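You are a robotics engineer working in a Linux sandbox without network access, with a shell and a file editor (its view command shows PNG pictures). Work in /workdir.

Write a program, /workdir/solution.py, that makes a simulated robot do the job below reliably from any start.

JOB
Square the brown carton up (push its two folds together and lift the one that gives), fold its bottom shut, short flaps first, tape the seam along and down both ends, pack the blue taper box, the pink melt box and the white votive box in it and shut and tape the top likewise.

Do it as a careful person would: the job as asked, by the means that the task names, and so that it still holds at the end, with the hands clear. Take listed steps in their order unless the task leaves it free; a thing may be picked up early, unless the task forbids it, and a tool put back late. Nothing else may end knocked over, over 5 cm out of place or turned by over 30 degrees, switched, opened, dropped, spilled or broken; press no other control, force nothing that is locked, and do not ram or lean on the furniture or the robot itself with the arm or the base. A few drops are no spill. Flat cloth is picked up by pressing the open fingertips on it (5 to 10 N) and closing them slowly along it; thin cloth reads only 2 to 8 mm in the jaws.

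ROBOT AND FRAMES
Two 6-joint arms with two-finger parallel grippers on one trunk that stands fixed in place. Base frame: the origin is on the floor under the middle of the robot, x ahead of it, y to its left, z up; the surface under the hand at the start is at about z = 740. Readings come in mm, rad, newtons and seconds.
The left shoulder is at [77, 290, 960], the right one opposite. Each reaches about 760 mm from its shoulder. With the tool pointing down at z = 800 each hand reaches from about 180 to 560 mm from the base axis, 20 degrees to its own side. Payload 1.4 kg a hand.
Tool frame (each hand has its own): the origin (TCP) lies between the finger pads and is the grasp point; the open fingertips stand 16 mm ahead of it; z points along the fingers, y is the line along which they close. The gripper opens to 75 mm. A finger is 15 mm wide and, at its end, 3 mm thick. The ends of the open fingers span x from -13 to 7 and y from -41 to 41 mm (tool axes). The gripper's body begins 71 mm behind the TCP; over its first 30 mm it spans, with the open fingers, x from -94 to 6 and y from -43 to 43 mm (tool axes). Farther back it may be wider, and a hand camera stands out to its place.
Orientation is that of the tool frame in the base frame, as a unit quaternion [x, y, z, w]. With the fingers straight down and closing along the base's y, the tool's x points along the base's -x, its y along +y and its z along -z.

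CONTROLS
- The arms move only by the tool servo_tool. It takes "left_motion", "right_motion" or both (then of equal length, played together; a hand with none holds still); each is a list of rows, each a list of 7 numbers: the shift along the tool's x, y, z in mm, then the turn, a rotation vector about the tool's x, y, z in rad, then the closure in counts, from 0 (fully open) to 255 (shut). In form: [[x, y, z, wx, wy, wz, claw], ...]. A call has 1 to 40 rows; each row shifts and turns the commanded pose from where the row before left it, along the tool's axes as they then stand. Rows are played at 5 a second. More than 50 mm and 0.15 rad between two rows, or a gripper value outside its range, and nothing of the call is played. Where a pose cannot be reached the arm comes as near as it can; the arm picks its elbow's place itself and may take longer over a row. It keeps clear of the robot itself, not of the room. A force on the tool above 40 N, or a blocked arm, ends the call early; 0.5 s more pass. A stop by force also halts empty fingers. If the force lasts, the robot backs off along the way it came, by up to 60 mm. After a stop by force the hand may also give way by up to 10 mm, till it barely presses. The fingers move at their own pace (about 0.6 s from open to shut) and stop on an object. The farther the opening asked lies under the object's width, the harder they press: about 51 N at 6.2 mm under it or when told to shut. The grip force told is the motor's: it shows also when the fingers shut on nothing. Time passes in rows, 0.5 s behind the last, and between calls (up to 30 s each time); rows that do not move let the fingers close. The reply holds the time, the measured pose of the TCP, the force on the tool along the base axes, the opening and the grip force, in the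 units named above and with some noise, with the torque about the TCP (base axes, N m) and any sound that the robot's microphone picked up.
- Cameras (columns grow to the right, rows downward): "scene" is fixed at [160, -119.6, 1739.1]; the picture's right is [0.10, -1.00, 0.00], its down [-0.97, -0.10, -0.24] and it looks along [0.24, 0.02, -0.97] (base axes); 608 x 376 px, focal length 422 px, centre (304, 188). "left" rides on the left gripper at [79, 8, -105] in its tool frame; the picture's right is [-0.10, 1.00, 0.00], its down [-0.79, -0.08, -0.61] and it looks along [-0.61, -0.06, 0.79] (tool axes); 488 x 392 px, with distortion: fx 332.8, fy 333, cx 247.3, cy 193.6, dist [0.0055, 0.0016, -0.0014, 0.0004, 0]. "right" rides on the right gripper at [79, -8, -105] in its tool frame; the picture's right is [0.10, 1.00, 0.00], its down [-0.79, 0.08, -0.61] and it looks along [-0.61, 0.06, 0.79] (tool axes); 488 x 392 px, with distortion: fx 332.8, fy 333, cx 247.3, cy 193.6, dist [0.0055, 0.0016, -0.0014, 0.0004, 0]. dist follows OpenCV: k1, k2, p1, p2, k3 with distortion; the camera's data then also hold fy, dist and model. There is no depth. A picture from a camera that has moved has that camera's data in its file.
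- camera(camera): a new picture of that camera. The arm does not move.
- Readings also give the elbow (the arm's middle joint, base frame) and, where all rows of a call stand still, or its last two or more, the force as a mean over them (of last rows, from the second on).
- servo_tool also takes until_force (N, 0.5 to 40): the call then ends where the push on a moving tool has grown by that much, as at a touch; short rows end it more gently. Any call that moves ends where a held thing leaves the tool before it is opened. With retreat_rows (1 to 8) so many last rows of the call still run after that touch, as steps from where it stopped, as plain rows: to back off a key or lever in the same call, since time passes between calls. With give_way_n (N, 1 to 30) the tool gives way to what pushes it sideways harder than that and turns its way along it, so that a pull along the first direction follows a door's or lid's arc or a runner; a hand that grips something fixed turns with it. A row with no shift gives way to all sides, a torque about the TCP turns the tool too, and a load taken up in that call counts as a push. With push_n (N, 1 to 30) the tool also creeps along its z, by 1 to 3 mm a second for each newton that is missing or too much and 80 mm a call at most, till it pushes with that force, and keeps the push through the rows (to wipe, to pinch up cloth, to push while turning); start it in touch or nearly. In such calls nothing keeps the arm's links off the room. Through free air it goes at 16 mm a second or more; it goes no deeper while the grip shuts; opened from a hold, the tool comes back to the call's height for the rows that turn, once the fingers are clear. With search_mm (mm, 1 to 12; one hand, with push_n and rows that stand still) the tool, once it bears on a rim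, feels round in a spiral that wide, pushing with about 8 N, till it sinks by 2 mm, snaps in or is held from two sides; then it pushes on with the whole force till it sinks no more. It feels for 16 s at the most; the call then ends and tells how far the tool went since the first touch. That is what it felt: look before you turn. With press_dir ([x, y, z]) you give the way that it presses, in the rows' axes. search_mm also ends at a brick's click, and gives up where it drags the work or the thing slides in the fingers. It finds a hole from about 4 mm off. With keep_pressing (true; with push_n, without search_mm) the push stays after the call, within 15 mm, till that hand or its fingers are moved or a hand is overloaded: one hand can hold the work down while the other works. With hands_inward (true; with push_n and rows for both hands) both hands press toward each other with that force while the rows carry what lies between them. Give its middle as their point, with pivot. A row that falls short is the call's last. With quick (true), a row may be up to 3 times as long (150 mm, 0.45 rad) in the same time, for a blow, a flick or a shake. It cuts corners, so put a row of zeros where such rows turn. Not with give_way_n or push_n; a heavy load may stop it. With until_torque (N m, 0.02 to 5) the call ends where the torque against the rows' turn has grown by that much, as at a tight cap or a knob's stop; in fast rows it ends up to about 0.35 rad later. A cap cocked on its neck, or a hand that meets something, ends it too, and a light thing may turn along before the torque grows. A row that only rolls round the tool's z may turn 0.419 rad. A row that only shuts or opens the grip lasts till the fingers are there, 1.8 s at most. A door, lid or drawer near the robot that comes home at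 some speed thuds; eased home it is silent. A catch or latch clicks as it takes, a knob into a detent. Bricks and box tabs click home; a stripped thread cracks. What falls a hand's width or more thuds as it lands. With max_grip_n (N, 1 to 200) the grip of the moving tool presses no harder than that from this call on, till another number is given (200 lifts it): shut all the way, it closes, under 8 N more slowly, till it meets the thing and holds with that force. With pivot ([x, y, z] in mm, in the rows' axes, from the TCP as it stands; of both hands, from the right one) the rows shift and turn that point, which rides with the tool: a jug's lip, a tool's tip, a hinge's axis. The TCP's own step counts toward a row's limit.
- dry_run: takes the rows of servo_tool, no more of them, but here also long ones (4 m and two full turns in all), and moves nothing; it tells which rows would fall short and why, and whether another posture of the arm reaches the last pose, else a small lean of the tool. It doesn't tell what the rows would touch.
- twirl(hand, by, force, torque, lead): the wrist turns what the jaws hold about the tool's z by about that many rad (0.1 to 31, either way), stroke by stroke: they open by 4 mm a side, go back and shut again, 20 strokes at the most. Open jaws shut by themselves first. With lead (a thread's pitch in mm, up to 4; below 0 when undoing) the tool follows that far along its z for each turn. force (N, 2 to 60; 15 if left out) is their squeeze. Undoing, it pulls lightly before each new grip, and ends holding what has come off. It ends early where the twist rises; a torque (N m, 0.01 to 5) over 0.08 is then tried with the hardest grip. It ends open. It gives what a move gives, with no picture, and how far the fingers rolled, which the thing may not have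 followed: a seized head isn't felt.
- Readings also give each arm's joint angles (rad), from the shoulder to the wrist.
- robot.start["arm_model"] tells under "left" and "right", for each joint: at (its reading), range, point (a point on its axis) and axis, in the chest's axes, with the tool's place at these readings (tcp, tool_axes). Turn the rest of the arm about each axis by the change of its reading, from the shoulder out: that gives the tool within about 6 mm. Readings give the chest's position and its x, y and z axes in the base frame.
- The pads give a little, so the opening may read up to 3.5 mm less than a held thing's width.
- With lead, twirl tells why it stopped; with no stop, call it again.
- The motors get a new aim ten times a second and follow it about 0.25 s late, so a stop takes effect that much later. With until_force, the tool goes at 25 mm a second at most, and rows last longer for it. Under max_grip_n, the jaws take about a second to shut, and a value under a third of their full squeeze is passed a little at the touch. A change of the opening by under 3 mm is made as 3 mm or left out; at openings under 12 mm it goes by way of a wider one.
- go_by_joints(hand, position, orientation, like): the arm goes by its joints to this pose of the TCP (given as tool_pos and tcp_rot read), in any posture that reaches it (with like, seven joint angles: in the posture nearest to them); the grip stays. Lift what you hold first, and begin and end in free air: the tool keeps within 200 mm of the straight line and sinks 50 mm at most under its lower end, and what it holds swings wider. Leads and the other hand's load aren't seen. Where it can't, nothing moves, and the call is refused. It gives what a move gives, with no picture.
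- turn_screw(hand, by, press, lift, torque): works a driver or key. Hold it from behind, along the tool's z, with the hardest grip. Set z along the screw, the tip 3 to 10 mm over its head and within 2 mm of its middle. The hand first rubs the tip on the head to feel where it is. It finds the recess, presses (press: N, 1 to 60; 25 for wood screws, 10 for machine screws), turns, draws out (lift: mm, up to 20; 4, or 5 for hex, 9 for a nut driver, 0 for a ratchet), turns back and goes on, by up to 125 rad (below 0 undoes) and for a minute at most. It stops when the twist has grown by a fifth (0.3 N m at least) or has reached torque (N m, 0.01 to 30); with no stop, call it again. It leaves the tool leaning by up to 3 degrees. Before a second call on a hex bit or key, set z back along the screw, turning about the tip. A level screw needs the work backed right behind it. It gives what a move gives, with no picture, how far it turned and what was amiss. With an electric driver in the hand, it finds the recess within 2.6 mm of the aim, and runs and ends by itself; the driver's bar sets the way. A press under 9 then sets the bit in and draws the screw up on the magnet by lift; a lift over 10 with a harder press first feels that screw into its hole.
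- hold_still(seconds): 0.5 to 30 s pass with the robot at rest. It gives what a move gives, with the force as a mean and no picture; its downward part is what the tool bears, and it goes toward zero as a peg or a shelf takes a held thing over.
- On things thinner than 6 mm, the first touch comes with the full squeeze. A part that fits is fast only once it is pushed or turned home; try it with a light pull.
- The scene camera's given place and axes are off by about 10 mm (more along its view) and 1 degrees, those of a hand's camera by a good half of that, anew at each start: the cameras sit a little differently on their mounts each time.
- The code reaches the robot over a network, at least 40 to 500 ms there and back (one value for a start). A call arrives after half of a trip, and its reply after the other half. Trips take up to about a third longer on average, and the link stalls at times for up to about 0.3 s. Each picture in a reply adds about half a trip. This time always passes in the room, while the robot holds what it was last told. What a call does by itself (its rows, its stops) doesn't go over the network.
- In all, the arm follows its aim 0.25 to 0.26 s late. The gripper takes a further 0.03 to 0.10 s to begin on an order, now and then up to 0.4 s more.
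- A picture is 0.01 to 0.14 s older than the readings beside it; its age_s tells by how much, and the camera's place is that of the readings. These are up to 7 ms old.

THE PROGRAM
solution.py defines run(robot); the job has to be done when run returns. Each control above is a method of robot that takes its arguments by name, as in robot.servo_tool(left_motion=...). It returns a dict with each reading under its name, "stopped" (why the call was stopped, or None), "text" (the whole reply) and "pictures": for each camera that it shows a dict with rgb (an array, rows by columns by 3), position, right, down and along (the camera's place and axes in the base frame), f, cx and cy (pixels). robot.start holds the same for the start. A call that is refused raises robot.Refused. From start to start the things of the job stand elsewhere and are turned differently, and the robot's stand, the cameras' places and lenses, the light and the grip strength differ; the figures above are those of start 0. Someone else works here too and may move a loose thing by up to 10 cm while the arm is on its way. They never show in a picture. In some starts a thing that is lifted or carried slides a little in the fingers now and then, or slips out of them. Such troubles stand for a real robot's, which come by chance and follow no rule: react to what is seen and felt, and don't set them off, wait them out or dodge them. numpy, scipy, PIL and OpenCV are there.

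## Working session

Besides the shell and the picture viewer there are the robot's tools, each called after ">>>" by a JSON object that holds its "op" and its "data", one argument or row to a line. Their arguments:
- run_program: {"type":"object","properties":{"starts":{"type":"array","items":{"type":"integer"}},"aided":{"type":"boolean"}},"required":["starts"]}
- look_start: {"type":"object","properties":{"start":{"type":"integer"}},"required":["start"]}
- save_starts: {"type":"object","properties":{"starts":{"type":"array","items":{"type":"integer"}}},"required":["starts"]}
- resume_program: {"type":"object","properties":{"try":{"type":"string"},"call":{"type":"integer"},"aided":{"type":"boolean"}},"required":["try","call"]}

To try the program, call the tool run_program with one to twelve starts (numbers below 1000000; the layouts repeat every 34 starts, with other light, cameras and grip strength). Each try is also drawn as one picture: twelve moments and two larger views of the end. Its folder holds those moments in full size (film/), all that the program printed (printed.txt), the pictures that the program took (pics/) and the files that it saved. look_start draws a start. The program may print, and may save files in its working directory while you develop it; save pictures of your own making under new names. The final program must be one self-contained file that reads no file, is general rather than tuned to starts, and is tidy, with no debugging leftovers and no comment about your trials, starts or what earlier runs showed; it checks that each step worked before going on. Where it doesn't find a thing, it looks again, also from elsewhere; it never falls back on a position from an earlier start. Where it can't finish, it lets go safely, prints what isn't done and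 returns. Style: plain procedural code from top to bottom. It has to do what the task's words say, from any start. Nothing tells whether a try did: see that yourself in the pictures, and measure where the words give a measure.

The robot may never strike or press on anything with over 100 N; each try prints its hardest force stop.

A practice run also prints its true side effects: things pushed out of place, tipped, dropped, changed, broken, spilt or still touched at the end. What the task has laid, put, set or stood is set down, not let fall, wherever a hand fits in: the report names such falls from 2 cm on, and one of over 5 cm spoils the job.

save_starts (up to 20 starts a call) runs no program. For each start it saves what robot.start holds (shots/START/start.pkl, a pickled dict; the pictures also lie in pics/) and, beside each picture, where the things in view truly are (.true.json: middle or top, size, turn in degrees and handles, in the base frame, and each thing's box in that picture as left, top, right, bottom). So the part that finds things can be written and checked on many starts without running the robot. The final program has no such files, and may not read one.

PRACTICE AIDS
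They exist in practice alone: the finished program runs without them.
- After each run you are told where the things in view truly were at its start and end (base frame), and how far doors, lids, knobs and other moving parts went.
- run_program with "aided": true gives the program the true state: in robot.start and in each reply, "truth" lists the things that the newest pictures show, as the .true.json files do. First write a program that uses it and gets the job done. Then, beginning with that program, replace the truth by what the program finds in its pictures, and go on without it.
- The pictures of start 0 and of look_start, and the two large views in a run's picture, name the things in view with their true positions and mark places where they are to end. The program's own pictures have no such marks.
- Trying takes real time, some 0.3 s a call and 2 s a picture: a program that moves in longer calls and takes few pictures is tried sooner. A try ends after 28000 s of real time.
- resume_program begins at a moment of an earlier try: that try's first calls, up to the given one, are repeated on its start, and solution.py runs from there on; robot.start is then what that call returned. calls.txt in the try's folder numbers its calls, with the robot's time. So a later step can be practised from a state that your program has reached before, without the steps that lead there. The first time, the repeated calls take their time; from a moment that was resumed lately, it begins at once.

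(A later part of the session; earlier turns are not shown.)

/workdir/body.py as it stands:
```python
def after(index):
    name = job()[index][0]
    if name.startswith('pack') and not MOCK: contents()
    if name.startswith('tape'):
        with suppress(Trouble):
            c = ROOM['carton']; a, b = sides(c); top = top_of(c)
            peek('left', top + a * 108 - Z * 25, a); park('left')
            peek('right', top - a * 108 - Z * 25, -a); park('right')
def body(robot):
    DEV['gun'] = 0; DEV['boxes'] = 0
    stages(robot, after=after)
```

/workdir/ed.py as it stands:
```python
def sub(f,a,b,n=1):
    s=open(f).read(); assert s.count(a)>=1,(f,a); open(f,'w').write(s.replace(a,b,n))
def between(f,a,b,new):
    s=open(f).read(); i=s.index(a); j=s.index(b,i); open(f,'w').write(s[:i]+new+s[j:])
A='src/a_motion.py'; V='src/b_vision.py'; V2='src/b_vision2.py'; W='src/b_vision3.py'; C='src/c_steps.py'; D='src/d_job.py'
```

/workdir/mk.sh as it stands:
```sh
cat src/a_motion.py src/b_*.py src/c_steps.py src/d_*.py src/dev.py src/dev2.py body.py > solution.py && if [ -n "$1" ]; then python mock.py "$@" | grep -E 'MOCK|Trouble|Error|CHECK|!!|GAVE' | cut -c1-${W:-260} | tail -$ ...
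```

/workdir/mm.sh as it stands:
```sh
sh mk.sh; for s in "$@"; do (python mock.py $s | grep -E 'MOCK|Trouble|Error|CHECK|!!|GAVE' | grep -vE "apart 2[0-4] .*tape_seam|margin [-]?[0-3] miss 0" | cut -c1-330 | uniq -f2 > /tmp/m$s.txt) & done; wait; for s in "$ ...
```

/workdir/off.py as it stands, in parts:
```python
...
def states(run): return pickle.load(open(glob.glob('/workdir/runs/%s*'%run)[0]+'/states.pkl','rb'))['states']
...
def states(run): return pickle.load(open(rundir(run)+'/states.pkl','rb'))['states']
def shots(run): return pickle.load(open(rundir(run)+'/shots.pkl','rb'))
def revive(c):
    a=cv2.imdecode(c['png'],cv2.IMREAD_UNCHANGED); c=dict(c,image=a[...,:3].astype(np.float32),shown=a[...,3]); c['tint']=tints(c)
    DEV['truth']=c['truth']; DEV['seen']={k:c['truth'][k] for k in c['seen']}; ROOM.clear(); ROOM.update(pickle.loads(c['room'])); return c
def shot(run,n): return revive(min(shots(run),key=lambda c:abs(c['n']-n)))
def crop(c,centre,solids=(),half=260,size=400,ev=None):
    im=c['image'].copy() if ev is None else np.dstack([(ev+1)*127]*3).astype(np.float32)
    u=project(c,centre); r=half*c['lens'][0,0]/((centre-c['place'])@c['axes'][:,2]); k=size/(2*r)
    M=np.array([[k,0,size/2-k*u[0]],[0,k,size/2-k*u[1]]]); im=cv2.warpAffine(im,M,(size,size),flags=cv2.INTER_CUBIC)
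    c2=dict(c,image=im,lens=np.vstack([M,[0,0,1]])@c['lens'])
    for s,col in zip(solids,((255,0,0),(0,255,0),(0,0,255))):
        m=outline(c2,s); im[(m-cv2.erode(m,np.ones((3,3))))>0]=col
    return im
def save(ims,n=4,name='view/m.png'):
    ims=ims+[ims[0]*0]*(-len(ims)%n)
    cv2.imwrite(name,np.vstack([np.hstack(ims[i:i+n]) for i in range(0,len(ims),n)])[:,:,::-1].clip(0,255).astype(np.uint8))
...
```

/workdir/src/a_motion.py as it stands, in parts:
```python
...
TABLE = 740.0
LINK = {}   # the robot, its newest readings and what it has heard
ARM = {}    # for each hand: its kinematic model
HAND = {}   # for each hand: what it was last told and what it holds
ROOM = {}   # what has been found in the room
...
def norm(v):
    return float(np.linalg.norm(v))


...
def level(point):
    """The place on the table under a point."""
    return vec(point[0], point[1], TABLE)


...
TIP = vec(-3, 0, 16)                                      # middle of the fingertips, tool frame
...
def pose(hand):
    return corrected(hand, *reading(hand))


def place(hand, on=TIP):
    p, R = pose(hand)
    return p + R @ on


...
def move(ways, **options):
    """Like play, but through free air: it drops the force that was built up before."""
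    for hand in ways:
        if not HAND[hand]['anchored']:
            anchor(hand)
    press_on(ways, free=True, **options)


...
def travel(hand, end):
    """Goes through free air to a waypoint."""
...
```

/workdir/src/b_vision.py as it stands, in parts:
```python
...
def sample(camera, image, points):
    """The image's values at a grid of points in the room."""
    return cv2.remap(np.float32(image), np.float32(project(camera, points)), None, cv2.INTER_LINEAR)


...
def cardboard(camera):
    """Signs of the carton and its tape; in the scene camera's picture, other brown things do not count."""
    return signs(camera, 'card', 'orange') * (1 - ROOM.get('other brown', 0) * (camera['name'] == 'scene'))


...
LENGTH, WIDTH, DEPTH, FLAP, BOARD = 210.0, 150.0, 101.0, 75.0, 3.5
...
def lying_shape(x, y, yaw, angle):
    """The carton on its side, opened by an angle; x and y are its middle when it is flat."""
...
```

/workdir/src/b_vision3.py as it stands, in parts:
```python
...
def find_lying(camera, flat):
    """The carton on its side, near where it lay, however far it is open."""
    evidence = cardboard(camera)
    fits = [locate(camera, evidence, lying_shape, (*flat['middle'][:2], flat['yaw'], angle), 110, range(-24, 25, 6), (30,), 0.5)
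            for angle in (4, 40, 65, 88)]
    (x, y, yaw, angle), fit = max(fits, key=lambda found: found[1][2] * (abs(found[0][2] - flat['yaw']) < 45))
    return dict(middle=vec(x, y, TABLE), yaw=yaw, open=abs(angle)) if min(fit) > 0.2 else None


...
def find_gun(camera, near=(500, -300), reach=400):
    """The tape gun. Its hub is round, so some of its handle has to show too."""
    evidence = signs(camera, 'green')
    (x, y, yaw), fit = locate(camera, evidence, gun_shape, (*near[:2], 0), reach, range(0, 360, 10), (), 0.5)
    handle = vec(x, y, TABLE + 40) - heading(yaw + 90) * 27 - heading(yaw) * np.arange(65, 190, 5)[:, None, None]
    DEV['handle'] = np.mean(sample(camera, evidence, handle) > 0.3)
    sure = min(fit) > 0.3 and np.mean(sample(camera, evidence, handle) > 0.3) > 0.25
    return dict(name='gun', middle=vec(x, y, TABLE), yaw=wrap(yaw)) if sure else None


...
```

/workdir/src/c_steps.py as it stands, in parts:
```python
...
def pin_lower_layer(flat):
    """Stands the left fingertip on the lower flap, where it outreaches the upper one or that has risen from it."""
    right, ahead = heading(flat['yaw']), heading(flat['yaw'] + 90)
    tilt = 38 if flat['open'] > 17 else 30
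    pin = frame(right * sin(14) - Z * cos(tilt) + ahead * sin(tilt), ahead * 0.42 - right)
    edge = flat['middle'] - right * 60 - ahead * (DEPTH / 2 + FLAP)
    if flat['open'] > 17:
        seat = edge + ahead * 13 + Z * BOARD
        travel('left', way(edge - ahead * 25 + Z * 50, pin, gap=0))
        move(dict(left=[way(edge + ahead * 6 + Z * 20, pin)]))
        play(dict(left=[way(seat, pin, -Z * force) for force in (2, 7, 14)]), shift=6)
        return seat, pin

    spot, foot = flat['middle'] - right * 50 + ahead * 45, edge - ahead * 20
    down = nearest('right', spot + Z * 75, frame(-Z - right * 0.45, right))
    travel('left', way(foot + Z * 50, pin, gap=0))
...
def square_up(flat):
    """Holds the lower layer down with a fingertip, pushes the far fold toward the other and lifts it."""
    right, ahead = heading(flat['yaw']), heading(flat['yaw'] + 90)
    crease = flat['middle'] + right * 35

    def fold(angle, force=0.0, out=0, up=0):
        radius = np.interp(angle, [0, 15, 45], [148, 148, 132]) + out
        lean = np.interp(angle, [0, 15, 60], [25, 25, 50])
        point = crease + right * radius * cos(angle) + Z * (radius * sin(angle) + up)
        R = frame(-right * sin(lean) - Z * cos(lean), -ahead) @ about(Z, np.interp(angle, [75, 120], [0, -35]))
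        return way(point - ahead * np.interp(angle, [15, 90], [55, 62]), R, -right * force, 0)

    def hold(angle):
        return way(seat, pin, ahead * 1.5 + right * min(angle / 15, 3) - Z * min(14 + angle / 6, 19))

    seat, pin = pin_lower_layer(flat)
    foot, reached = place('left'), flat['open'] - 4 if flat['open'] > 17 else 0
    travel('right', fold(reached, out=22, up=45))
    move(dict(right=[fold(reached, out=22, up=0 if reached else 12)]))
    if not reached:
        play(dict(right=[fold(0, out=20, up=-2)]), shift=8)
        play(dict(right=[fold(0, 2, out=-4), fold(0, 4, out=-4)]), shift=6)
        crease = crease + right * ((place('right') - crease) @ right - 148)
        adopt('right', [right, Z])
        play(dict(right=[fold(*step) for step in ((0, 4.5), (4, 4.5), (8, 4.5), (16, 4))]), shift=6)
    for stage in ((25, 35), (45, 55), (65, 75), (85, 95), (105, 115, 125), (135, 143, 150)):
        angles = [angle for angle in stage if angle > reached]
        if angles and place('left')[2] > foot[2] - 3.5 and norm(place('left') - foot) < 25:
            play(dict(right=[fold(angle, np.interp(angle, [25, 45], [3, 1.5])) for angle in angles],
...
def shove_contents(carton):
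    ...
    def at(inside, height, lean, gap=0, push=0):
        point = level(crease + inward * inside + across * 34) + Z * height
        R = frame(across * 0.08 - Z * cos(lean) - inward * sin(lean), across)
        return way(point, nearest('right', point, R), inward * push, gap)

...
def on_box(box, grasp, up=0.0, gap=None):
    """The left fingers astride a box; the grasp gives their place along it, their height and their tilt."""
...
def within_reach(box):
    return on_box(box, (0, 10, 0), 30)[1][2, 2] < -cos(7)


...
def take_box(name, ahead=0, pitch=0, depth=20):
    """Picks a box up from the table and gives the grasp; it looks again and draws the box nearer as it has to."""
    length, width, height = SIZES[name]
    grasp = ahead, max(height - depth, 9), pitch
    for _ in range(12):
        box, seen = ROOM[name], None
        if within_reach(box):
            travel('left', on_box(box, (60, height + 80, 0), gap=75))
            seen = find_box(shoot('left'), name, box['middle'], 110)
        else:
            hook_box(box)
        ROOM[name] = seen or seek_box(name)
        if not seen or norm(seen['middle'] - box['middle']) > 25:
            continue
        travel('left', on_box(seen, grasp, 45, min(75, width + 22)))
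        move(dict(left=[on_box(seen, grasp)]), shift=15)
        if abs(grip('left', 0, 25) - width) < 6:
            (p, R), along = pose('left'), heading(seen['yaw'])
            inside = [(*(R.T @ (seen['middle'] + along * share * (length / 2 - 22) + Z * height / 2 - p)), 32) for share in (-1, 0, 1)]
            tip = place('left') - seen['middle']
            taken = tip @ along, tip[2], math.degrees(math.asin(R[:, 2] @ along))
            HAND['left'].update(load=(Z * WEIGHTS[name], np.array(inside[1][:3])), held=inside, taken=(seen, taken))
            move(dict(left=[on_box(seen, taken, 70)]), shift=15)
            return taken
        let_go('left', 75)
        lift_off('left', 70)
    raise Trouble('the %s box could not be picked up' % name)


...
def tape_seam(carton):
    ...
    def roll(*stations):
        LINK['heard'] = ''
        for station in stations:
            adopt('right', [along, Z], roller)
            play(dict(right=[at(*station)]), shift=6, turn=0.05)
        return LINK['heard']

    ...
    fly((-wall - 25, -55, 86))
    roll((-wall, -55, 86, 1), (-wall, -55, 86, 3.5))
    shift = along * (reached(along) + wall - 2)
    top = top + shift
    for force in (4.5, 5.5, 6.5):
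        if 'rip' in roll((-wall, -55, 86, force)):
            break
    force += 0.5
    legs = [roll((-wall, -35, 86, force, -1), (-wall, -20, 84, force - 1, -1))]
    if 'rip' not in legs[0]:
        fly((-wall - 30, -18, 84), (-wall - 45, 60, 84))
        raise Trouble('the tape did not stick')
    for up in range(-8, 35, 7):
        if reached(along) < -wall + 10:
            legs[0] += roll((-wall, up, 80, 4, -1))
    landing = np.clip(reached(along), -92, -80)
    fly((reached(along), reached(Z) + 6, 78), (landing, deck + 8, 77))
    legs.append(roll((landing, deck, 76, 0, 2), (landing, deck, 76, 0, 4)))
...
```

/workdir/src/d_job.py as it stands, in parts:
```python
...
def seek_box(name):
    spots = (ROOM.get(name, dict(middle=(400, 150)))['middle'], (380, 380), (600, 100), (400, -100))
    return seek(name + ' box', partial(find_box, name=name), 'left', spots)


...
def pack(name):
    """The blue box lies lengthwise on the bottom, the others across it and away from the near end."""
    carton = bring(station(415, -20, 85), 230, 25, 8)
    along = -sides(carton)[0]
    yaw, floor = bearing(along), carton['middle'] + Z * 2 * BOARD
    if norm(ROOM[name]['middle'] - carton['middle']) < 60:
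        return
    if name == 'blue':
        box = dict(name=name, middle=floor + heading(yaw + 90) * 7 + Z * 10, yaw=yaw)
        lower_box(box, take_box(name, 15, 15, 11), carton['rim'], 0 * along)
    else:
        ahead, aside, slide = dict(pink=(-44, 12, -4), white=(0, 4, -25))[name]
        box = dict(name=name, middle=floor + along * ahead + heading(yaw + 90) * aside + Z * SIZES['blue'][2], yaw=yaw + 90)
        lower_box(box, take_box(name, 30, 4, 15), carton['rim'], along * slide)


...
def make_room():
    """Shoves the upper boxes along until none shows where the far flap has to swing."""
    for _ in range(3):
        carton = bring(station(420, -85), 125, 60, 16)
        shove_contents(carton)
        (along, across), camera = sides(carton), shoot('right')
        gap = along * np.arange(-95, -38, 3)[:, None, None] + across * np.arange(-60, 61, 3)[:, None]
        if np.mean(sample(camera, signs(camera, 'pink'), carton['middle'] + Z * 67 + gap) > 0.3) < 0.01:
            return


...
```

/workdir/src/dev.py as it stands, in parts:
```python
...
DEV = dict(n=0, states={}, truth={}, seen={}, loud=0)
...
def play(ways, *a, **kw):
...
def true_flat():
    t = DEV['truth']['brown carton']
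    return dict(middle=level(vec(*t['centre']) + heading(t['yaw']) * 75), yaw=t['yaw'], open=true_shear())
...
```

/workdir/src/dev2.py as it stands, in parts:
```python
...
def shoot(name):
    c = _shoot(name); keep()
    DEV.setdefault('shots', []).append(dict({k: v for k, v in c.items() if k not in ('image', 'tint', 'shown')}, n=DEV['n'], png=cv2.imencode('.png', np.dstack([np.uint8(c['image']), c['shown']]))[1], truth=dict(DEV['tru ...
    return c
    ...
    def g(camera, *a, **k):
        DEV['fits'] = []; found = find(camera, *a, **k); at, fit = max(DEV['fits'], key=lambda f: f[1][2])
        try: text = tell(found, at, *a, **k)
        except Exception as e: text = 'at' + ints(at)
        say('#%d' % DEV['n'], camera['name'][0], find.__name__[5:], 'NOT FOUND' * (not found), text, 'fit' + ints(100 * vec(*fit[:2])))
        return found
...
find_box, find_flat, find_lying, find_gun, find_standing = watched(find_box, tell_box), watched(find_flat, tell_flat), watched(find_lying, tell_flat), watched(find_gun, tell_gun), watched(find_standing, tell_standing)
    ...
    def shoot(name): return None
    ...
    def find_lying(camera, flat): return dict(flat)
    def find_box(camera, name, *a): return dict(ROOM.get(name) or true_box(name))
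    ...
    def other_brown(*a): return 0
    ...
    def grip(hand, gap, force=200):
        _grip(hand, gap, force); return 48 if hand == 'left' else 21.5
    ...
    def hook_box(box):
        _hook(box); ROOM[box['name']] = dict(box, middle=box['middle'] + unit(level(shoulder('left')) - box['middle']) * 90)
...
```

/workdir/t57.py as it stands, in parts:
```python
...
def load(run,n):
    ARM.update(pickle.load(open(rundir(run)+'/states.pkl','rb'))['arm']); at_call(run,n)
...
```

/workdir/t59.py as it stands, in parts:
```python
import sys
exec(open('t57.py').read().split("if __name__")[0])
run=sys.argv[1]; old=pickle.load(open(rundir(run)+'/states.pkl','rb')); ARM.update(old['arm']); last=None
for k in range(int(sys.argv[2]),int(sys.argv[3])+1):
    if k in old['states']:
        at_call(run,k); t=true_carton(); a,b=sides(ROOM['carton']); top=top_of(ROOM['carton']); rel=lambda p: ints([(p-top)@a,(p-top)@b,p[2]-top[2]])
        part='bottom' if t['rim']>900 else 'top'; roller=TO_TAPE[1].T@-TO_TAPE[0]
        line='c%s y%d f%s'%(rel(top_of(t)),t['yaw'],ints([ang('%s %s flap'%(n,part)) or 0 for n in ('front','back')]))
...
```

```bash
cd /workdir && cat > e3.py <<'EOF'
exec(open('ed.py').read())
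# partly open carton
sub(C,"seat = edge + ahead * 13 + Z * BOARD","seat = edge + ahead * min(flat['open'] - 4, 22) + Z * BOARD")
sub(C,"radius = np.interp(angle, [0, 15, 45], [148, 148, 132]) + out","radius = np.interp(angle, [15, 45], [139 if ajar else 148, 132]) + out")
sub(C,"""    crease = flat['middle'] + right * 35

""","""    crease, ajar = flat['middle'] + right * 35, flat['open'] > 17

""")
sub(C,"""    foot, reached = place('left'), flat['open'] - 4 if flat['open'] > 17 else 0
    travel('right', fold(reached, out=22, up=45))
    move(dict(right=[fold(reached, out=22, up=0 if reached else 12)]))
    if not reached:
        play(""","""    foot, reached = place('left'), flat['open'] - 12 if ajar else 0
    if ajar:
        travel('right', fold(reached + 8, out=32, up=45))
        move(dict(right=[fold(reached, out=32)]))
        play(dict(right=[fold(reached, 1), fold(reached + 6, 3)]), shift=7)
        reached += 6
    else:
        travel('right', fold(0, out=22, up=45))
        move(dict(right=[fold(0, out=22, up=12)]))
        play(""")
# boxes
between(C,"""    grasp = ahead, max(height - depth, 9), pitch
""","""            (p, R), along = pose('left')""","""    grasp, doubts = (ahead, max(height - depth, 9), pitch), 0
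    for _ in range(12):
        box, seen = ROOM[name], None
        if within_reach(box):
            travel('left', on_box(box, (60, height + 80, 0), gap=75))
            seen = find_box(shoot('left'), name, box['middle'], 110)
        else:
            hook_box(box)
        ROOM[name] = seen or seek_box(name)
        if not seen or norm(seen['middle'] - box['middle']) > 25:
            continue
        travel('left', on_box(seen, grasp, 45, min(75, width + 22)))
        still = find_box(shoot('left'), name, seen['middle'], 110)
        doubts += not still or norm(still['middle'] - seen['middle']) > 12
        if doubts == 1:
            doubts += 1
            continue
        move(dict(left=[on_box(seen, grasp)]), shift=15)
        if place('left')[2] < TABLE + grasp[1] + 8 and abs(grip('left', 0, 25) - width) < 6:
""")
# shove
sub(C,"point = level(crease + inward * inside + across * 34) + Z * height","point = level(crease + inward * inside + across * 30) + Z * height")
sub(D,"dict(pink=(-44, 12, -4), white=(0, 4, -25))","dict(pink=(-44, 15, -4), white=(0, 6, -25))")
# tape
sub(C,"""    legs = [roll((-wall, -35, 86, force, -1), (-wall, -20, 84, force - 1, -1))]
    if 'rip' not in legs[0]:""","""    begun = roll((-wall, -41, 86, force, -1))
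    legs = [roll((-wall, -30, 85, force, -1), (-wall, -20, 84, force - 1, -1))]
    if 'rip' not in begun + legs[0]:""")
EOF
python e3.py; cat > t94.py <<'EOF'
exec(open('off.py').read())
import sys
for d in sorted(glob.glob('runs/098*')+glob.glob('runs/095*')):
    old=pickle.load(open(d+'/states.pkl','rb')); w=old.get('where') or {}; ARM.update(old['arm']); out=[]
    for n in sorted(old['states']):
        if w.get(n,'').startswith('take_box') and w.get(n+1,'').startswith('grip'):
            H,room,now,T=pickle.loads(old['states'][n]); HAND.update(H); LINK['now']=now; g=HAND['left']['goal']
            out.append('%.0f'%(place('left')-g[0]-g[1]@TIP)[2])
    print(d[5:],' '.join(out))
EOF
python t94.py; for r in 102 107 124; do python t59.py 098_start$r $(case $r in 102) echo 604 613;; 107) echo 573 582;; 124) echo 678 688;; esac) | cut -c1-140; done; cat /tmp/bash_jobs.1000/9c740d22b9cc/stdout
```

```text
095_start14 16 -0 -1 -1 -2 -1
095_start16 -0 -0 -0 8 1
095_start17 -1 -2 -4 0 1 1
095_start2 -1 0 -1
095_start21 -1 -1 -0
095_start24 -3 1 0 -2 1 -2
095_start28 -0 0 -0 -2
095_start30 0 -0 1
095_start32 -1 -2 -2 -1 1 -0
095_start6 -0 -1 2 2 2 0
095_start86 1 -0 -1
095_start88 -2 -1 -0 -2 -1 -0 -1
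098_start102 1 1 -6 -1 1 -3
098_start103 10 -1 -2 -2 -1 -2 -4
098_start107 -1 -1 -6 -2 -2 -2
098_start109 14
098_start110 -1 -0 -3 -1 -2 -0
098_start124 0 -0 -0 -2 -3 -3
098_start125 -3 -1 -4 -1
098_start128 -1 -3 -1 -1 1 -1 -0
098_start129 -1 -0 0
098_start131 -1 -1 -3 0 1 0
098_start133 -2 -2 0 -2 -2 -3
098_start135 -1 -1 -1 0 -1 -0
604 arch c(4,1,0) y144 f(90,90) L (62,-1,0) (-1,-2,14) R (-174,0,-42)
605 tape_ c(4,1,0) y144 f(90,90) L (62,-1,0) (1,-2,14) R (-148,1,-52)
606 tape_ c(4,1,0) y144 f(90,90) L (62,-1,0) (-1,-1,14) R (-123,2,-53)
607 tape_ c(4,1,0) y144 f(90,90) L (62,-1,0) (-1,-1,14) R (-119,-1,-52)
608 tape_ c(4,1,0) y144 f(90,90) L (62,-1,0) (-1,0,14) R (-119,-1,-51)
609 tape_ c(4,1,0) y144 f(90,90) L (62,-1,0) (-2,-2,14) R (-118,-1,-51)
610 tape_ c(4,1,0) y144 f(90,90) L (62,-1,0) (0,-1,15) R (-116,-1,-51)
611 tape_ c(4,1,0) y144 f(90,90) L (62,-1,0) (-1,-1,15) R (-115,0,-28)
612 tape_ c(4,1,0) y144 f(90,90) L (62,-1,0) (-1,-1,15) R (-116,-2,-12)
613 tape_ c(4,1,0) y144 f(90,90) L (62,-1,0) (0,-1,13) R (-109,-4,9)
573 arch c(-4,-4,0) y141 f(90,90) L (61,-1,0) (-2,1,15) R (-172,0,-45)
574 tape_ c(-4,-4,0) y141 f(90,90) L (61,-1,0) (-2,-1,14) R (-143,3,-55)
575 tape_ c(-4,-4,0) y141 f(90,90) L (61,-1,0) (-3,0,15) R (-123,0,-53)
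576 tape_ c(-4,-4,0) y141 f(90,90) L (61,-1,0) (-2,0,15) R (-119,1,-54)
577 tape_ c(-4,-4,0) y141 f(90,90) L (61,-1,0) (-2,1,15) R (-117,1,-55)
578 tape_ c(-4,-4,0) y141 f(90,90) L (61,-1,0) (-3,0,15) R (-117,-3,-31)
579 tape_ c(-4,-4,0) y141 f(90,90) L (61,-1,0) (-3,0,15) R (-119,-2,-11)
580 tape_ c(-4,-4,0) y141 f(90,90) L (61,-1,0) (-1,0,13) R (-84,-6,10)
581 tape_ c(-4,-4,0) y141 f(90,90) L (61,-1,0) (-2,1,14) R (-83,3,25)
582 tape_ c(-4,-4,0) y141 f(90,90) L (61,-1,0) (-2,0,14) R (-81,4,9)
678 arch c(-1,-2,0) y144 f(90,90) L (60,-1,5) (-1,0,20) R (-173,0,-44)
679 tape_ c(-1,-2,0) y144 f(90,90) L (60,-1,5) (-1,2,21) R (-144,1,-56)
680 tape_ c(-1,-2,0) y144 f(90,90) L (60,-1,5) (-2,0,20) R (-118,0,-56)
681 tape_ c(-1,-2,0) y144 f(90,90) L (60,-1,5) (-2,2,22) R (-115,0,-56)
682 tape_ c(-1,-2,0) y144 f(90,90) L (60,-1,5) (-2,2,21) R (-114,-2,-55)
683 tape_ c(-1,-2,0) y144 f(90,90) L (60,-1,5) (-3,1,21) R (-113,-1,-56)
684 tape_ c(-1,-2,0) y144 f(90,90) L (60,-1,5) (-3,1,20) R (-112,0,-55)
685 tape_ c(-1,-2,0) y144 f(90,90) L (60,-1,5) (-2,1,21) R (-111,0,-33)
686 tape_ c(-1,-2,0) y144 f(90,90) L (60,-1,5) (-2,2,21) R (-112,-3,-13)
687 tape_ c(-1,-2,0) y144 f(90,90) L (60,-1,5) (-2,1,19) R (-79,-6,8)
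688 tape_ c(-1,-2,0) y144 f(90,90) L (60,-1,5) (-2,2,20) R (-80,1,22)
2
```

```bash
cd /workdir && sed -i "s/if place('left')\[2\] < TABLE + grasp\[1\] + 8 and/if place('left')[2] < TABLE + grasp[1] + 6 and/" src/c_steps.py; sleep 200; cat /tmp/bash_jobs.1000/9c740d22b9cc/stdout /tmp/bash_jobs.1000/9c740d22b9cc/stderr; ps aux | grep t93 | head -3
```

```text
2
095_start14  l max (4,2,1,4) -> (4,2,1,4) fit 0.48>0.48  s max (6,2,0,1) -> (6,2,0,1) fit 0.66>0.66  gun []
095_start16  l max (6,9,1,3) -> (6,9,1,3) fit 0.42>0.42  s max (5,3,0,1) -> (5,3,0,1) fit 0.75>0.75  gun []
095_start17  l max (2,6,1,4) -> (2,6,1,4) fit 0.46>0.46  s max (4,5,1,2) -> (4,5,1,2) fit 0.63>0.63  gun []
095_start2  l max (1,3,1,1) -> (1,3,1,1) fit 0.38>0.38  s max (3,6,1,1) -> (3,6,1,1) fit 0.60>0.60  gun []
095_start21  l max (1,1,1,2) -> (1,1,1,2) fit 0.52>0.52  s max (2,4,2,0) -> (2,4,2,0) fit 0.72>0.72  gun []
095_start24  l max (1,7,1,3) -> (1,7,1,3) fit 0.44>0.44  s max (2,2,2,2) -> (2,2,2,2) fit 0.60>0.60  gun []
095_start28  l max (2,2,1,1) -> (2,2,1,1) fit 0.63>0.63  gun []
095_start30  l max (5,4,0,2) -> (5,4,0,2) fit 0.38>0.38  s max (4,2,1,1) -> (4,2,1,1) fit 0.57>0.57  gun []
095_start32  l max (1,1,1,1) -> (1,1,1,1) fit 0.49>0.49  s max (1,2,1,1) -> (1,2,1,1) fit 0.66>0.66  gun []
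095_start6  l max (99,99,99,99) -> (99,99,99,99) fit 0.20>0.20  s max (2,2,1,1) -> (2,2,1,1) fit 0.59>0.59  gun []
095_start86  s max (5,3,2,2) -> (5,3,2,2) fit 0.59>0.59  gun []
095_start88  l max (3,3,1,2) -> (3,3,1,2) fit 0.45>0.45  s max (5,5,1,1) -> (5,5,1,1) fit 0.64>0.63  gun []
098_start102  l max (3,2,0,0) -> (3,2,0,0) fit 0.34>0.34  s max (4,2,1,3) -> (4,2,1,3) fit 0.53>0.53  gun []
098_start103  l max (1,2,0,3) -> (1,2,0,3) fit 0.35>0.33  s max (3,3,1,6) -> (3,3,1,6) fit 0.49>0.44  gun []
098_start107  l max (5,6,1,4) -> (5,6,1,4) fit 0.42>0.41  s max (5,2,1,3) -> (5,2,1,3) fit 0.54>0.54  gun []
098_start109  gun []
098_start110  l max (1,13,1,4) -> (1,13,1,4) fit 0.38>0.38  s max (2,5,1,1) -> (2,5,1,1) fit 0.65>0.65  gun []
098_start124  s max (4,5,1,5) -> (4,5,1,5) fit 0.58>0.58  gun []
098_start125  l max (2,3,1,2) -> (2,3,1,2) fit 0.63>0.59  s max (2,5,0,1) -> (2,4,0,1) fit 0.67>0.60  gun [(42, 's', -14, np.float64(0.0), False), (271, 's', -14, np.float64(0.0), False), (284, 's', -68, np.float64(0.0), False)]
098_start128  l max (4,1,1,1) -> (4,1,1,1) fit 0.46>0.46  s max (5,2,1,4) -> (5,2,1,4) fit 0.54>0.54  gun []
098_start129  l max (60,63,93,79) -> (54,61,93,79) fit 0.35>0.21  gun []
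098_start131  l max (2,1,1,6) -> (2,1,1,6) fit 0.54>0.54  s max (3,2,2,4) -> (3,2,2,4) fit 0.63>0.63  gun []
098_start133  l max (13,6,1,8) -> (13,6,1,8) fit 0.41>0.41  s max (6,3,1,4) -> (6,3,1,4) fit 0.58>0.58  gun []
098_start135  l max (3,2,1,2) -> (3,2,1,2) fit 0.52>0.52  s max (1,1,2,5) -> (1,1,2,5) fit 0.55>0.55  gun []

real	10m6.574s
user	19m12.932s
sys	0m4.516s
agent    21873  0.0  0.0   4320  2628 ?        S    18:40   0:00 grep t93
```

```bash
cd /workdir && cat > t95.py <<'EOF'
exec(open('off.py').read())
R=dict(pickle.load(open('/tmp/R.pkl','rb')))
for run in ('098_start129','095_start6','098_start133','098_start110','095_start16'):
    for n,r in R[run]['l'][:7]: print(run,n,np.round(r[0],2).tolist(),np.round(r[1],2).tolist())
print(sorted(g[3] for o in R.values() for g in o['g'] if g[4])[:10])
ims=[]
for run,n in (('098_start129',140),('095_start6',[n for n,r in R['095_start6']['l'] if r[0][0]==99][0]),('098_start133',R['098_start133']['l'][-1][0]),('098_start110',R['098_start110']['l'][-1][0])):
    S=shots(run); c=revive([c for c in S if c['by'][-1]=='survey'][0]); f=ROOM['flat']; mask=other_brown(c,lying_shape(*f['middle'][:2],f['yaw'],f['open']))
    c=shot(run,n); ROOM['other brown']=mask; t=true_flat(); b=find_lying(c,ROOM['flat']); at=max(DEV['fits'],key=lambda f:f[1][2])[0]
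    s=[lying_shape(*t['middle'][:2],t['yaw'],t['open']),lying_shape(*at)]
    ims+=[crop(c,t['middle']+Z*50,s,300),crop(c,t['middle']+Z*50,s,300,ev=cardboard(c))]
save(ims)
EOF
python t95.py
```

```text
098_start129 86 [0.94, 1.77, 0.8, 0.5, 0.62, 1.0] [0.94, 1.77, 0.8, 0.5, 0.62, 1.0]
098_start129 95 [-0.07, 3.4, 0.0, 1.5, 0.58, 1.0] [-0.07, 3.4, 0.0, 1.5, 0.58, 1.0]
098_start129 121 [0.81, 1.49, 0.4, 2.0, 0.55, 0.85] [0.81, 1.49, 0.4, 2.0, 0.55, 0.91]
098_start129 124 [0.81, 1.99, 0.7, 1.5, 0.54, 0.85] [0.81, 1.99, 0.7, 1.5, 0.54, 0.9]
098_start129 140 [0.0, 6.5, -0.0, -0.5, 0.35, 0.73] [1.0, 4.5, 0.3, 0.0, 0.41, 0.77]
098_start129 143 [59.5, 63.0, 91.8, -66.0, 0.35, 0.73] [54.5, 61.5, 90.9, -74.0, 0.21, 0.73]
098_start129 153 [51.45, -30.29, 92.6, 79.1, 0.61, 0.98] [51.45, -30.29, 92.6, 79.1, 0.61, 0.98]
095_start6 93 [-1.0, -1.5, -0.3, -1.5, 0.62, 1.0] [-1.0, -1.5, -0.3, -1.5, 0.62, 1.0]
095_start6 102 [-0.19, -1.01, -0.8, -2.0, 0.66, 0.99] [-0.19, -1.01, -0.8, -2.0, 0.66, 0.99]
095_start6 133 [-0.5, -2.0, -0.6, 3.1, 0.59, 1.0] [-0.5, -2.0, -0.6, 3.1, 0.59, 1.0]
095_start6 136 [-0.5, -2.0, -0.6, 3.1, 0.59, 1.0] [-0.5, -2.0, -0.6, 3.1, 0.59, 1.0]
095_start6 152 [0.0, -2.0, -0.3, 3.2, 0.58, 1.0] [0.0, -2.0, -0.3, 3.2, 0.58, 1.0]
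095_start6 155 [0.0, -2.0, -0.3, 3.2, 0.59, 1.0] [0.0, -2.0, -0.3, 3.2, 0.59, 1.0]
095_start6 170 [-1.31, -1.01, -1.3, 2.7, 0.58, 1.0] [-1.31, -1.01, -1.3, 2.7, 0.58, 1.0]
098_start133 82 [-12.64, 2.94, -1.3, 8.0, 0.59, 0.78] [-12.64, 2.94, -1.3, 8.0, 0.59, 0.78]
098_start133 91 [-7.88, -0.05, -1.0, 2.0, 0.6, 0.99] [-7.88, -0.05, -1.0, 2.0, 0.6, 0.99]
098_start133 117 [-6.48, -5.64, -0.5, 2.3, 0.41, 0.97] [-6.48, -5.64, -0.5, 2.3, 0.41, 0.97]
098_start133 119 [-6.48, -6.14, -0.8, 2.3, 0.41, 0.97] [-6.48, -6.14, -0.8, 2.3, 0.41, 0.97]
098_start110 78 [-1.35, -3.52, -1.0, 1.0, 0.62, 0.99] [-1.35, -3.52, -1.0, 1.0, 0.62, 0.99]
098_start110 87 [-1.0, -2.0, -0.6, 2.5, 0.61, 0.99] [-1.0, -2.0, -0.6, 2.5, 0.61, 0.99]
098_start110 113 [-0.86, -13.23, -0.4, 4.0, 0.39, 0.98] [-0.86, -13.23, -0.4, 4.0, 0.39, 0.98]
098_start110 115 [-1.36, -12.73, -0.4, 4.0, 0.38, 0.97] [-1.36, -12.73, -0.4, 4.0, 0.38, 0.97]
095_start16 114 [-3.77, -2.42, -0.6, 0.5, 0.6, 0.99] [-3.77, -2.42, -0.6, 0.5, 0.6, 0.99]
095_start16 123 [-3.69, -2.01, -0.5, 0.0, 0.61, 0.98] [-3.69, -2.01, -0.5, 0.0, 0.61, 0.98]
095_start16 149 [-6.09, -8.56, -0.3, 3.4, 0.42, 0.98] [-6.09, -8.56, -0.3, 3.4, 0.42, 0.98]
095_start16 151 [-6.09, -8.56, -0.6, 3.4, 0.42, 0.99] [-6.09, -8.56, -0.6, 3.4, 0.42, 0.99]
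[np.float64(0.6), np.float64(0.6), np.float64(0.6), np.float64(0.6), np.float64(0.64), np.float64(0.64), np.float64(0.64), np.float64(0.64), np.float64(0.64), np.float64(0.64)]
#2 s lying  (478,-126,-90,89) err(1,4,0,0) fit(41,77)
#2 s lying NOT FOUND at(482,-115,-90,90) fit(20,100)
#2 s lying  (489,-63,-100,86) err(-6,-6,-1,2) fit(41,97)
#2 s lying  (485,-94,-104,84) err(-1,-13,0,4) fit(38,97)
```

View /workdir/view/m.png

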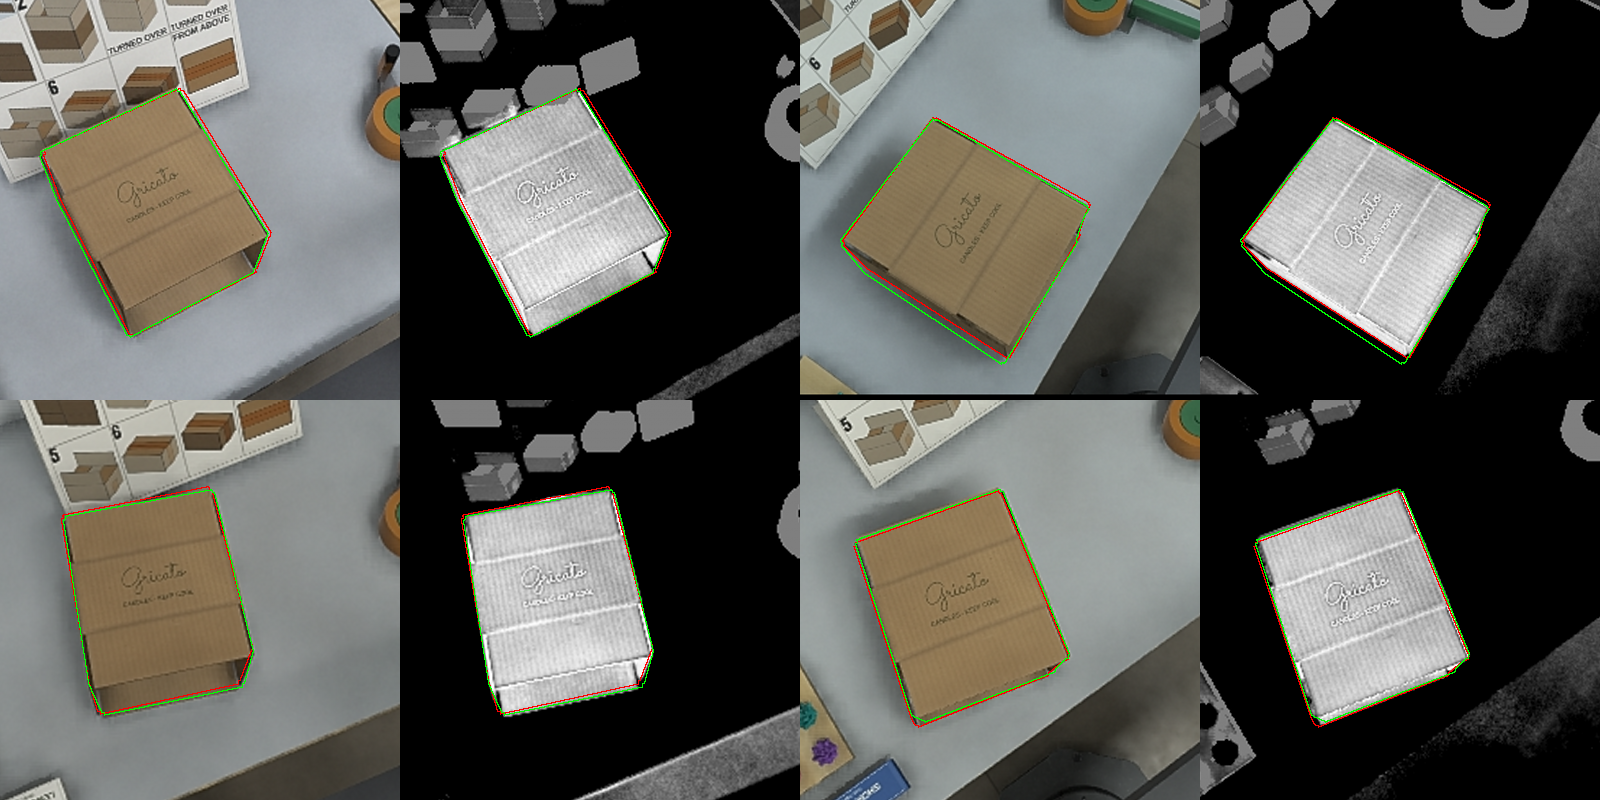

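```bash
cd /workdir && cat > e4.py <<'EOF'
exec(open('ed.py').read())
sub(W,"    DEV['handle'] = np.mean(sample(camera, evidence, handle) > 0.3)\n","")
sub(W,"open=abs(angle)) if min(fit) > 0.2 else None","open=abs(angle)) if min(fit) > 0.12 else None")
sub(C,"grasp, doubts = (ahead, max(height - depth, 9), pitch), 0","grasp, doubted = (ahead, max(height - depth, 9), pitch), False")
sub(C,"""        doubts += not still or norm(still['middle'] - seen['middle']) > 12
        if doubts == 1:
            doubts += 1
            continue
""","""        if not doubted and not (still and norm(still['middle'] - seen['middle']) < 12):
            doubted = True
            continue
""")
sub(D,"""np.arange(-95, -38, 3)""","""np.arange(-95, -35, 3)""")
EOF
python e4.py; sed -n '/^def square_up/,/^def stand_up/p' src/c_steps.py; cat mock.py | head -60
```

```text
def square_up(flat):
    """Holds the lower layer down with a fingertip, pushes the far fold toward the other and lifts it."""
    right, ahead = heading(flat['yaw']), heading(flat['yaw'] + 90)
    crease, ajar = flat['middle'] + right * 35, flat['open'] > 17

    def fold(angle, force=0.0, out=0, up=0):
        radius = np.interp(angle, [15, 45], [139 if ajar else 148, 132]) + out
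        lean = np.interp(angle, [0, 15, 60], [25, 25, 50])
        point = crease + right * radius * cos(angle) + Z * (radius * sin(angle) + up)
        R = frame(-right * sin(lean) - Z * cos(lean), -ahead) @ about(Z, np.interp(angle, [75, 120], [0, -35]))
        return way(point - ahead * np.interp(angle, [15, 90], [55, 62]), R, -right * force, 0)

    def hold(angle):
        return way(seat, pin, ahead * 1.5 + right * min(angle / 15, 3) - Z * min(14 + angle / 6, 19))

    seat, pin = pin_lower_layer(flat)
    foot, reached = place('left'), flat['open'] - 12 if ajar else 0
    if ajar:
        travel('right', fold(reached + 8, out=32, up=45))
        move(dict(right=[fold(reached, out=32)]))
        play(dict(right=[fold(reached, 1), fold(reached + 6, 3)]), shift=7)
        reached += 6
    else:
        travel('right', fold(0, out=22, up=45))
        move(dict(right=[fold(0, out=22, up=12)]))
        play(dict(right=[fold(0, out=20, up=-2)]), shift=8)
        play(dict(right=[fold(0, 2, out=-4), fold(0, 4, out=-4)]), shift=6)
        crease = crease + right * ((place('right') - crease) @ right - 148)
        adopt('right', [right, Z])
        play(dict(right=[fold(*step) for step in ((0, 4.5), (4, 4.5), (8, 4.5), (16, 4))]), shift=6)
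    for stage in ((25, 35), (45, 55), (65, 75), (85, 95), (105, 115, 125), (135, 143, 150)):
        angles = [angle for angle in stage if angle > reached]
        if angles and place('left')[2] > foot[2] - 3.5 and norm(place('left') - foot) < 25:
            play(dict(right=[fold(angle, np.interp(angle, [25, 45], [3, 1.5])) for angle in angles],
                      left=[hold(angle) for angle in angles]), shift=7, rest=0)
            reached = angles[-1]
    play(dict(right=[fold(angle) for angle in np.arange(reached, reached / 3 - 1, -10)]), shift=15)
    p, R = pose('right')
    move(dict(right=[(p + right * out + Z * up, R) for out, up in ((20, 10), (40, 30), (60, 60))]), rest=0)
    p, R = pose('left')
    move(dict(left=[(p + Z * 12, R), (p + Z * 28 - ahead * 22, R), (p + Z * 90 - ahead * 28 - right * 60, R)]), rest=0)


def stand_up(flat, middle, yaw):
"""mock.py START | RUN CALL : runs solution.py on a kinematic stand-in (no physics)."""
import sys,glob,pickle,os,runpy,numpy as np,kin,lay,traceback
from scipy.spatial.transform import Rotation as Rot
class Mock:
    class Refused(Exception): pass
    def __init__(s,start,run=None,n=0):
        s.M,s.start=kin.load(start); s.q={h:s.M[h]['at'].copy() for h in s.M}; s.truth=list(lay.full(start).values()); s.t=0; s.claw={h:0 for h in s.M}
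        s.pics=s.start['pictures']
        if run:
            st=pickle.load(open(run+'/states.pkl','rb'))['states']; H,room,now,truth=pickle.loads(st[max(k for k in st if k<=n)])
            s.q={h:H[h]['q'] for h in H}; s.cmd={h:H[h]['aim'] for h in H}; s.claw={h:H[h]['claw'] for h in H}
            s.truth=[dict(v,name=k) for k,v in truth.items()]
            s.t=now['time_s']; s.start=s.reply(); s.start.update({k:now[k] for k in ('left_tool_pos','right_tool_pos')})
        else:
            s.cmd={h:kin.fk(s.M[h],s.q[h])[:2] for h in s.M}; s.start=dict(s.start,truth=s.truth)
    def reply(s):
        r=dict(time_s=s.t,stopped=None,text='',pictures={},truth=s.truth)
        for h in s.M:
            p,R=kin.fk(s.M[h],s.q[h])[:2]
            r.update({h+'_tool_pos':p.tolist(),h+'_tcp_rot':Rot.from_matrix(R).as_quat().tolist(),h+'_ft_force':[0,0,0],h+'_moment':[0,0,0],h+'_gripper_width':75-s.claw[h]/255*75,h+'_finger_force':0,h+'_joint angles':np.insert(s.q[h],2,0).tolist()})
        return r
    def servo_tool(s,**kw):
        LAG=0
        for h in s.M:
            rows=kw.get(h+'_motion') or []
            assert len(rows)<=40
            for r in rows:
                assert np.linalg.norm(r[:3])<=50 and np.linalg.norm(r[3:6])<=0.15 and 0<=r[6]<=255,r
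                p,R=s.cmd[h]; s.cmd[h]=(p+R@r[:3],R@Rot.from_rotvec(r[3:6]).as_matrix()); s.claw[h]=r[6]
                q,e=kin.ik(s.M[h],*s.cmd[h],s.q[h])
                if e>3: print('MOCK: out of reach',h,s.cmd[h][0],e)
                s.q[h]=np.clip(s.q[h],q-LAG,q+LAG)
        s.t+=0.8+0.2*max(len(kw.get(h+'_motion') or []) for h in s.M)
        return s.reply()
    def go_by_joints(s,hand,position,orientation,like): s.cmd[hand]=np.array(position),Rot.from_quat(orientation).as_matrix(); return s.reply()
    def hold_still(s,seconds): s.t+=seconds; return s.reply()
    def camera(s,camera): return dict(pictures={camera:s.pics[camera]},text='',truth=s.truth)
if len(sys.argv)>2:
    run=glob.glob('/workdir/runs/%s*'%sys.argv[1])[0]; r=Mock(int(run.split('start')[1])%34,run,int(sys.argv[2]))
else: r=Mock(int(sys.argv[1]))
d=lay.shift({t['name']:t for t in r.truth}); d=np.zeros(2) if d is None else np.round(d/50)*50; os.environ['DX'],os.environ['DY']=map(str,d)
os.makedirs('/tmp/mock',exist_ok=True); os.chdir('/tmp/mock'); os.environ['MOCK']='1'
runpy.run_path('/workdir/solution.py')['run'](r); print('MOCK END, time %.0f'%r.t)
```

```bash
cd /workdir && sh mm.sh 12 4 && sh mk.sh && cp -r src old/src_099
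```

```text
-- 12
MOCK deviations {'within_reach': 68, 'take_box': 7, 'lay_box': 0, 'hook_box': 49, 'drag_flat': 27, 'pin_lower_layer': 0, 'lift_off': 12, 'stroke': 24, 'crease_flap': 21, 'carry': 10, 'arch': 11, 'steady': 0, 'align': 33, 'turn_over': 0, 'lower_box': 15, 'shove_contents': 10}
MOCK END, time 1440
-- 4
MOCK deviations {'within_reach': 51, 'take_box': 10, 'lay_box': 0, 'hook_box': 42, 'drag_flat': 9, 'pin_lower_layer': 7, 'lift_off': 12, 'stroke': 24, 'crease_flap': 21, 'carry': 10, 'arch': 11, 'steady': 0, 'align': 33, 'turn_over': 0, 'lower_box': 15, 'shove_contents': 10}
MOCK END, time 1404
```

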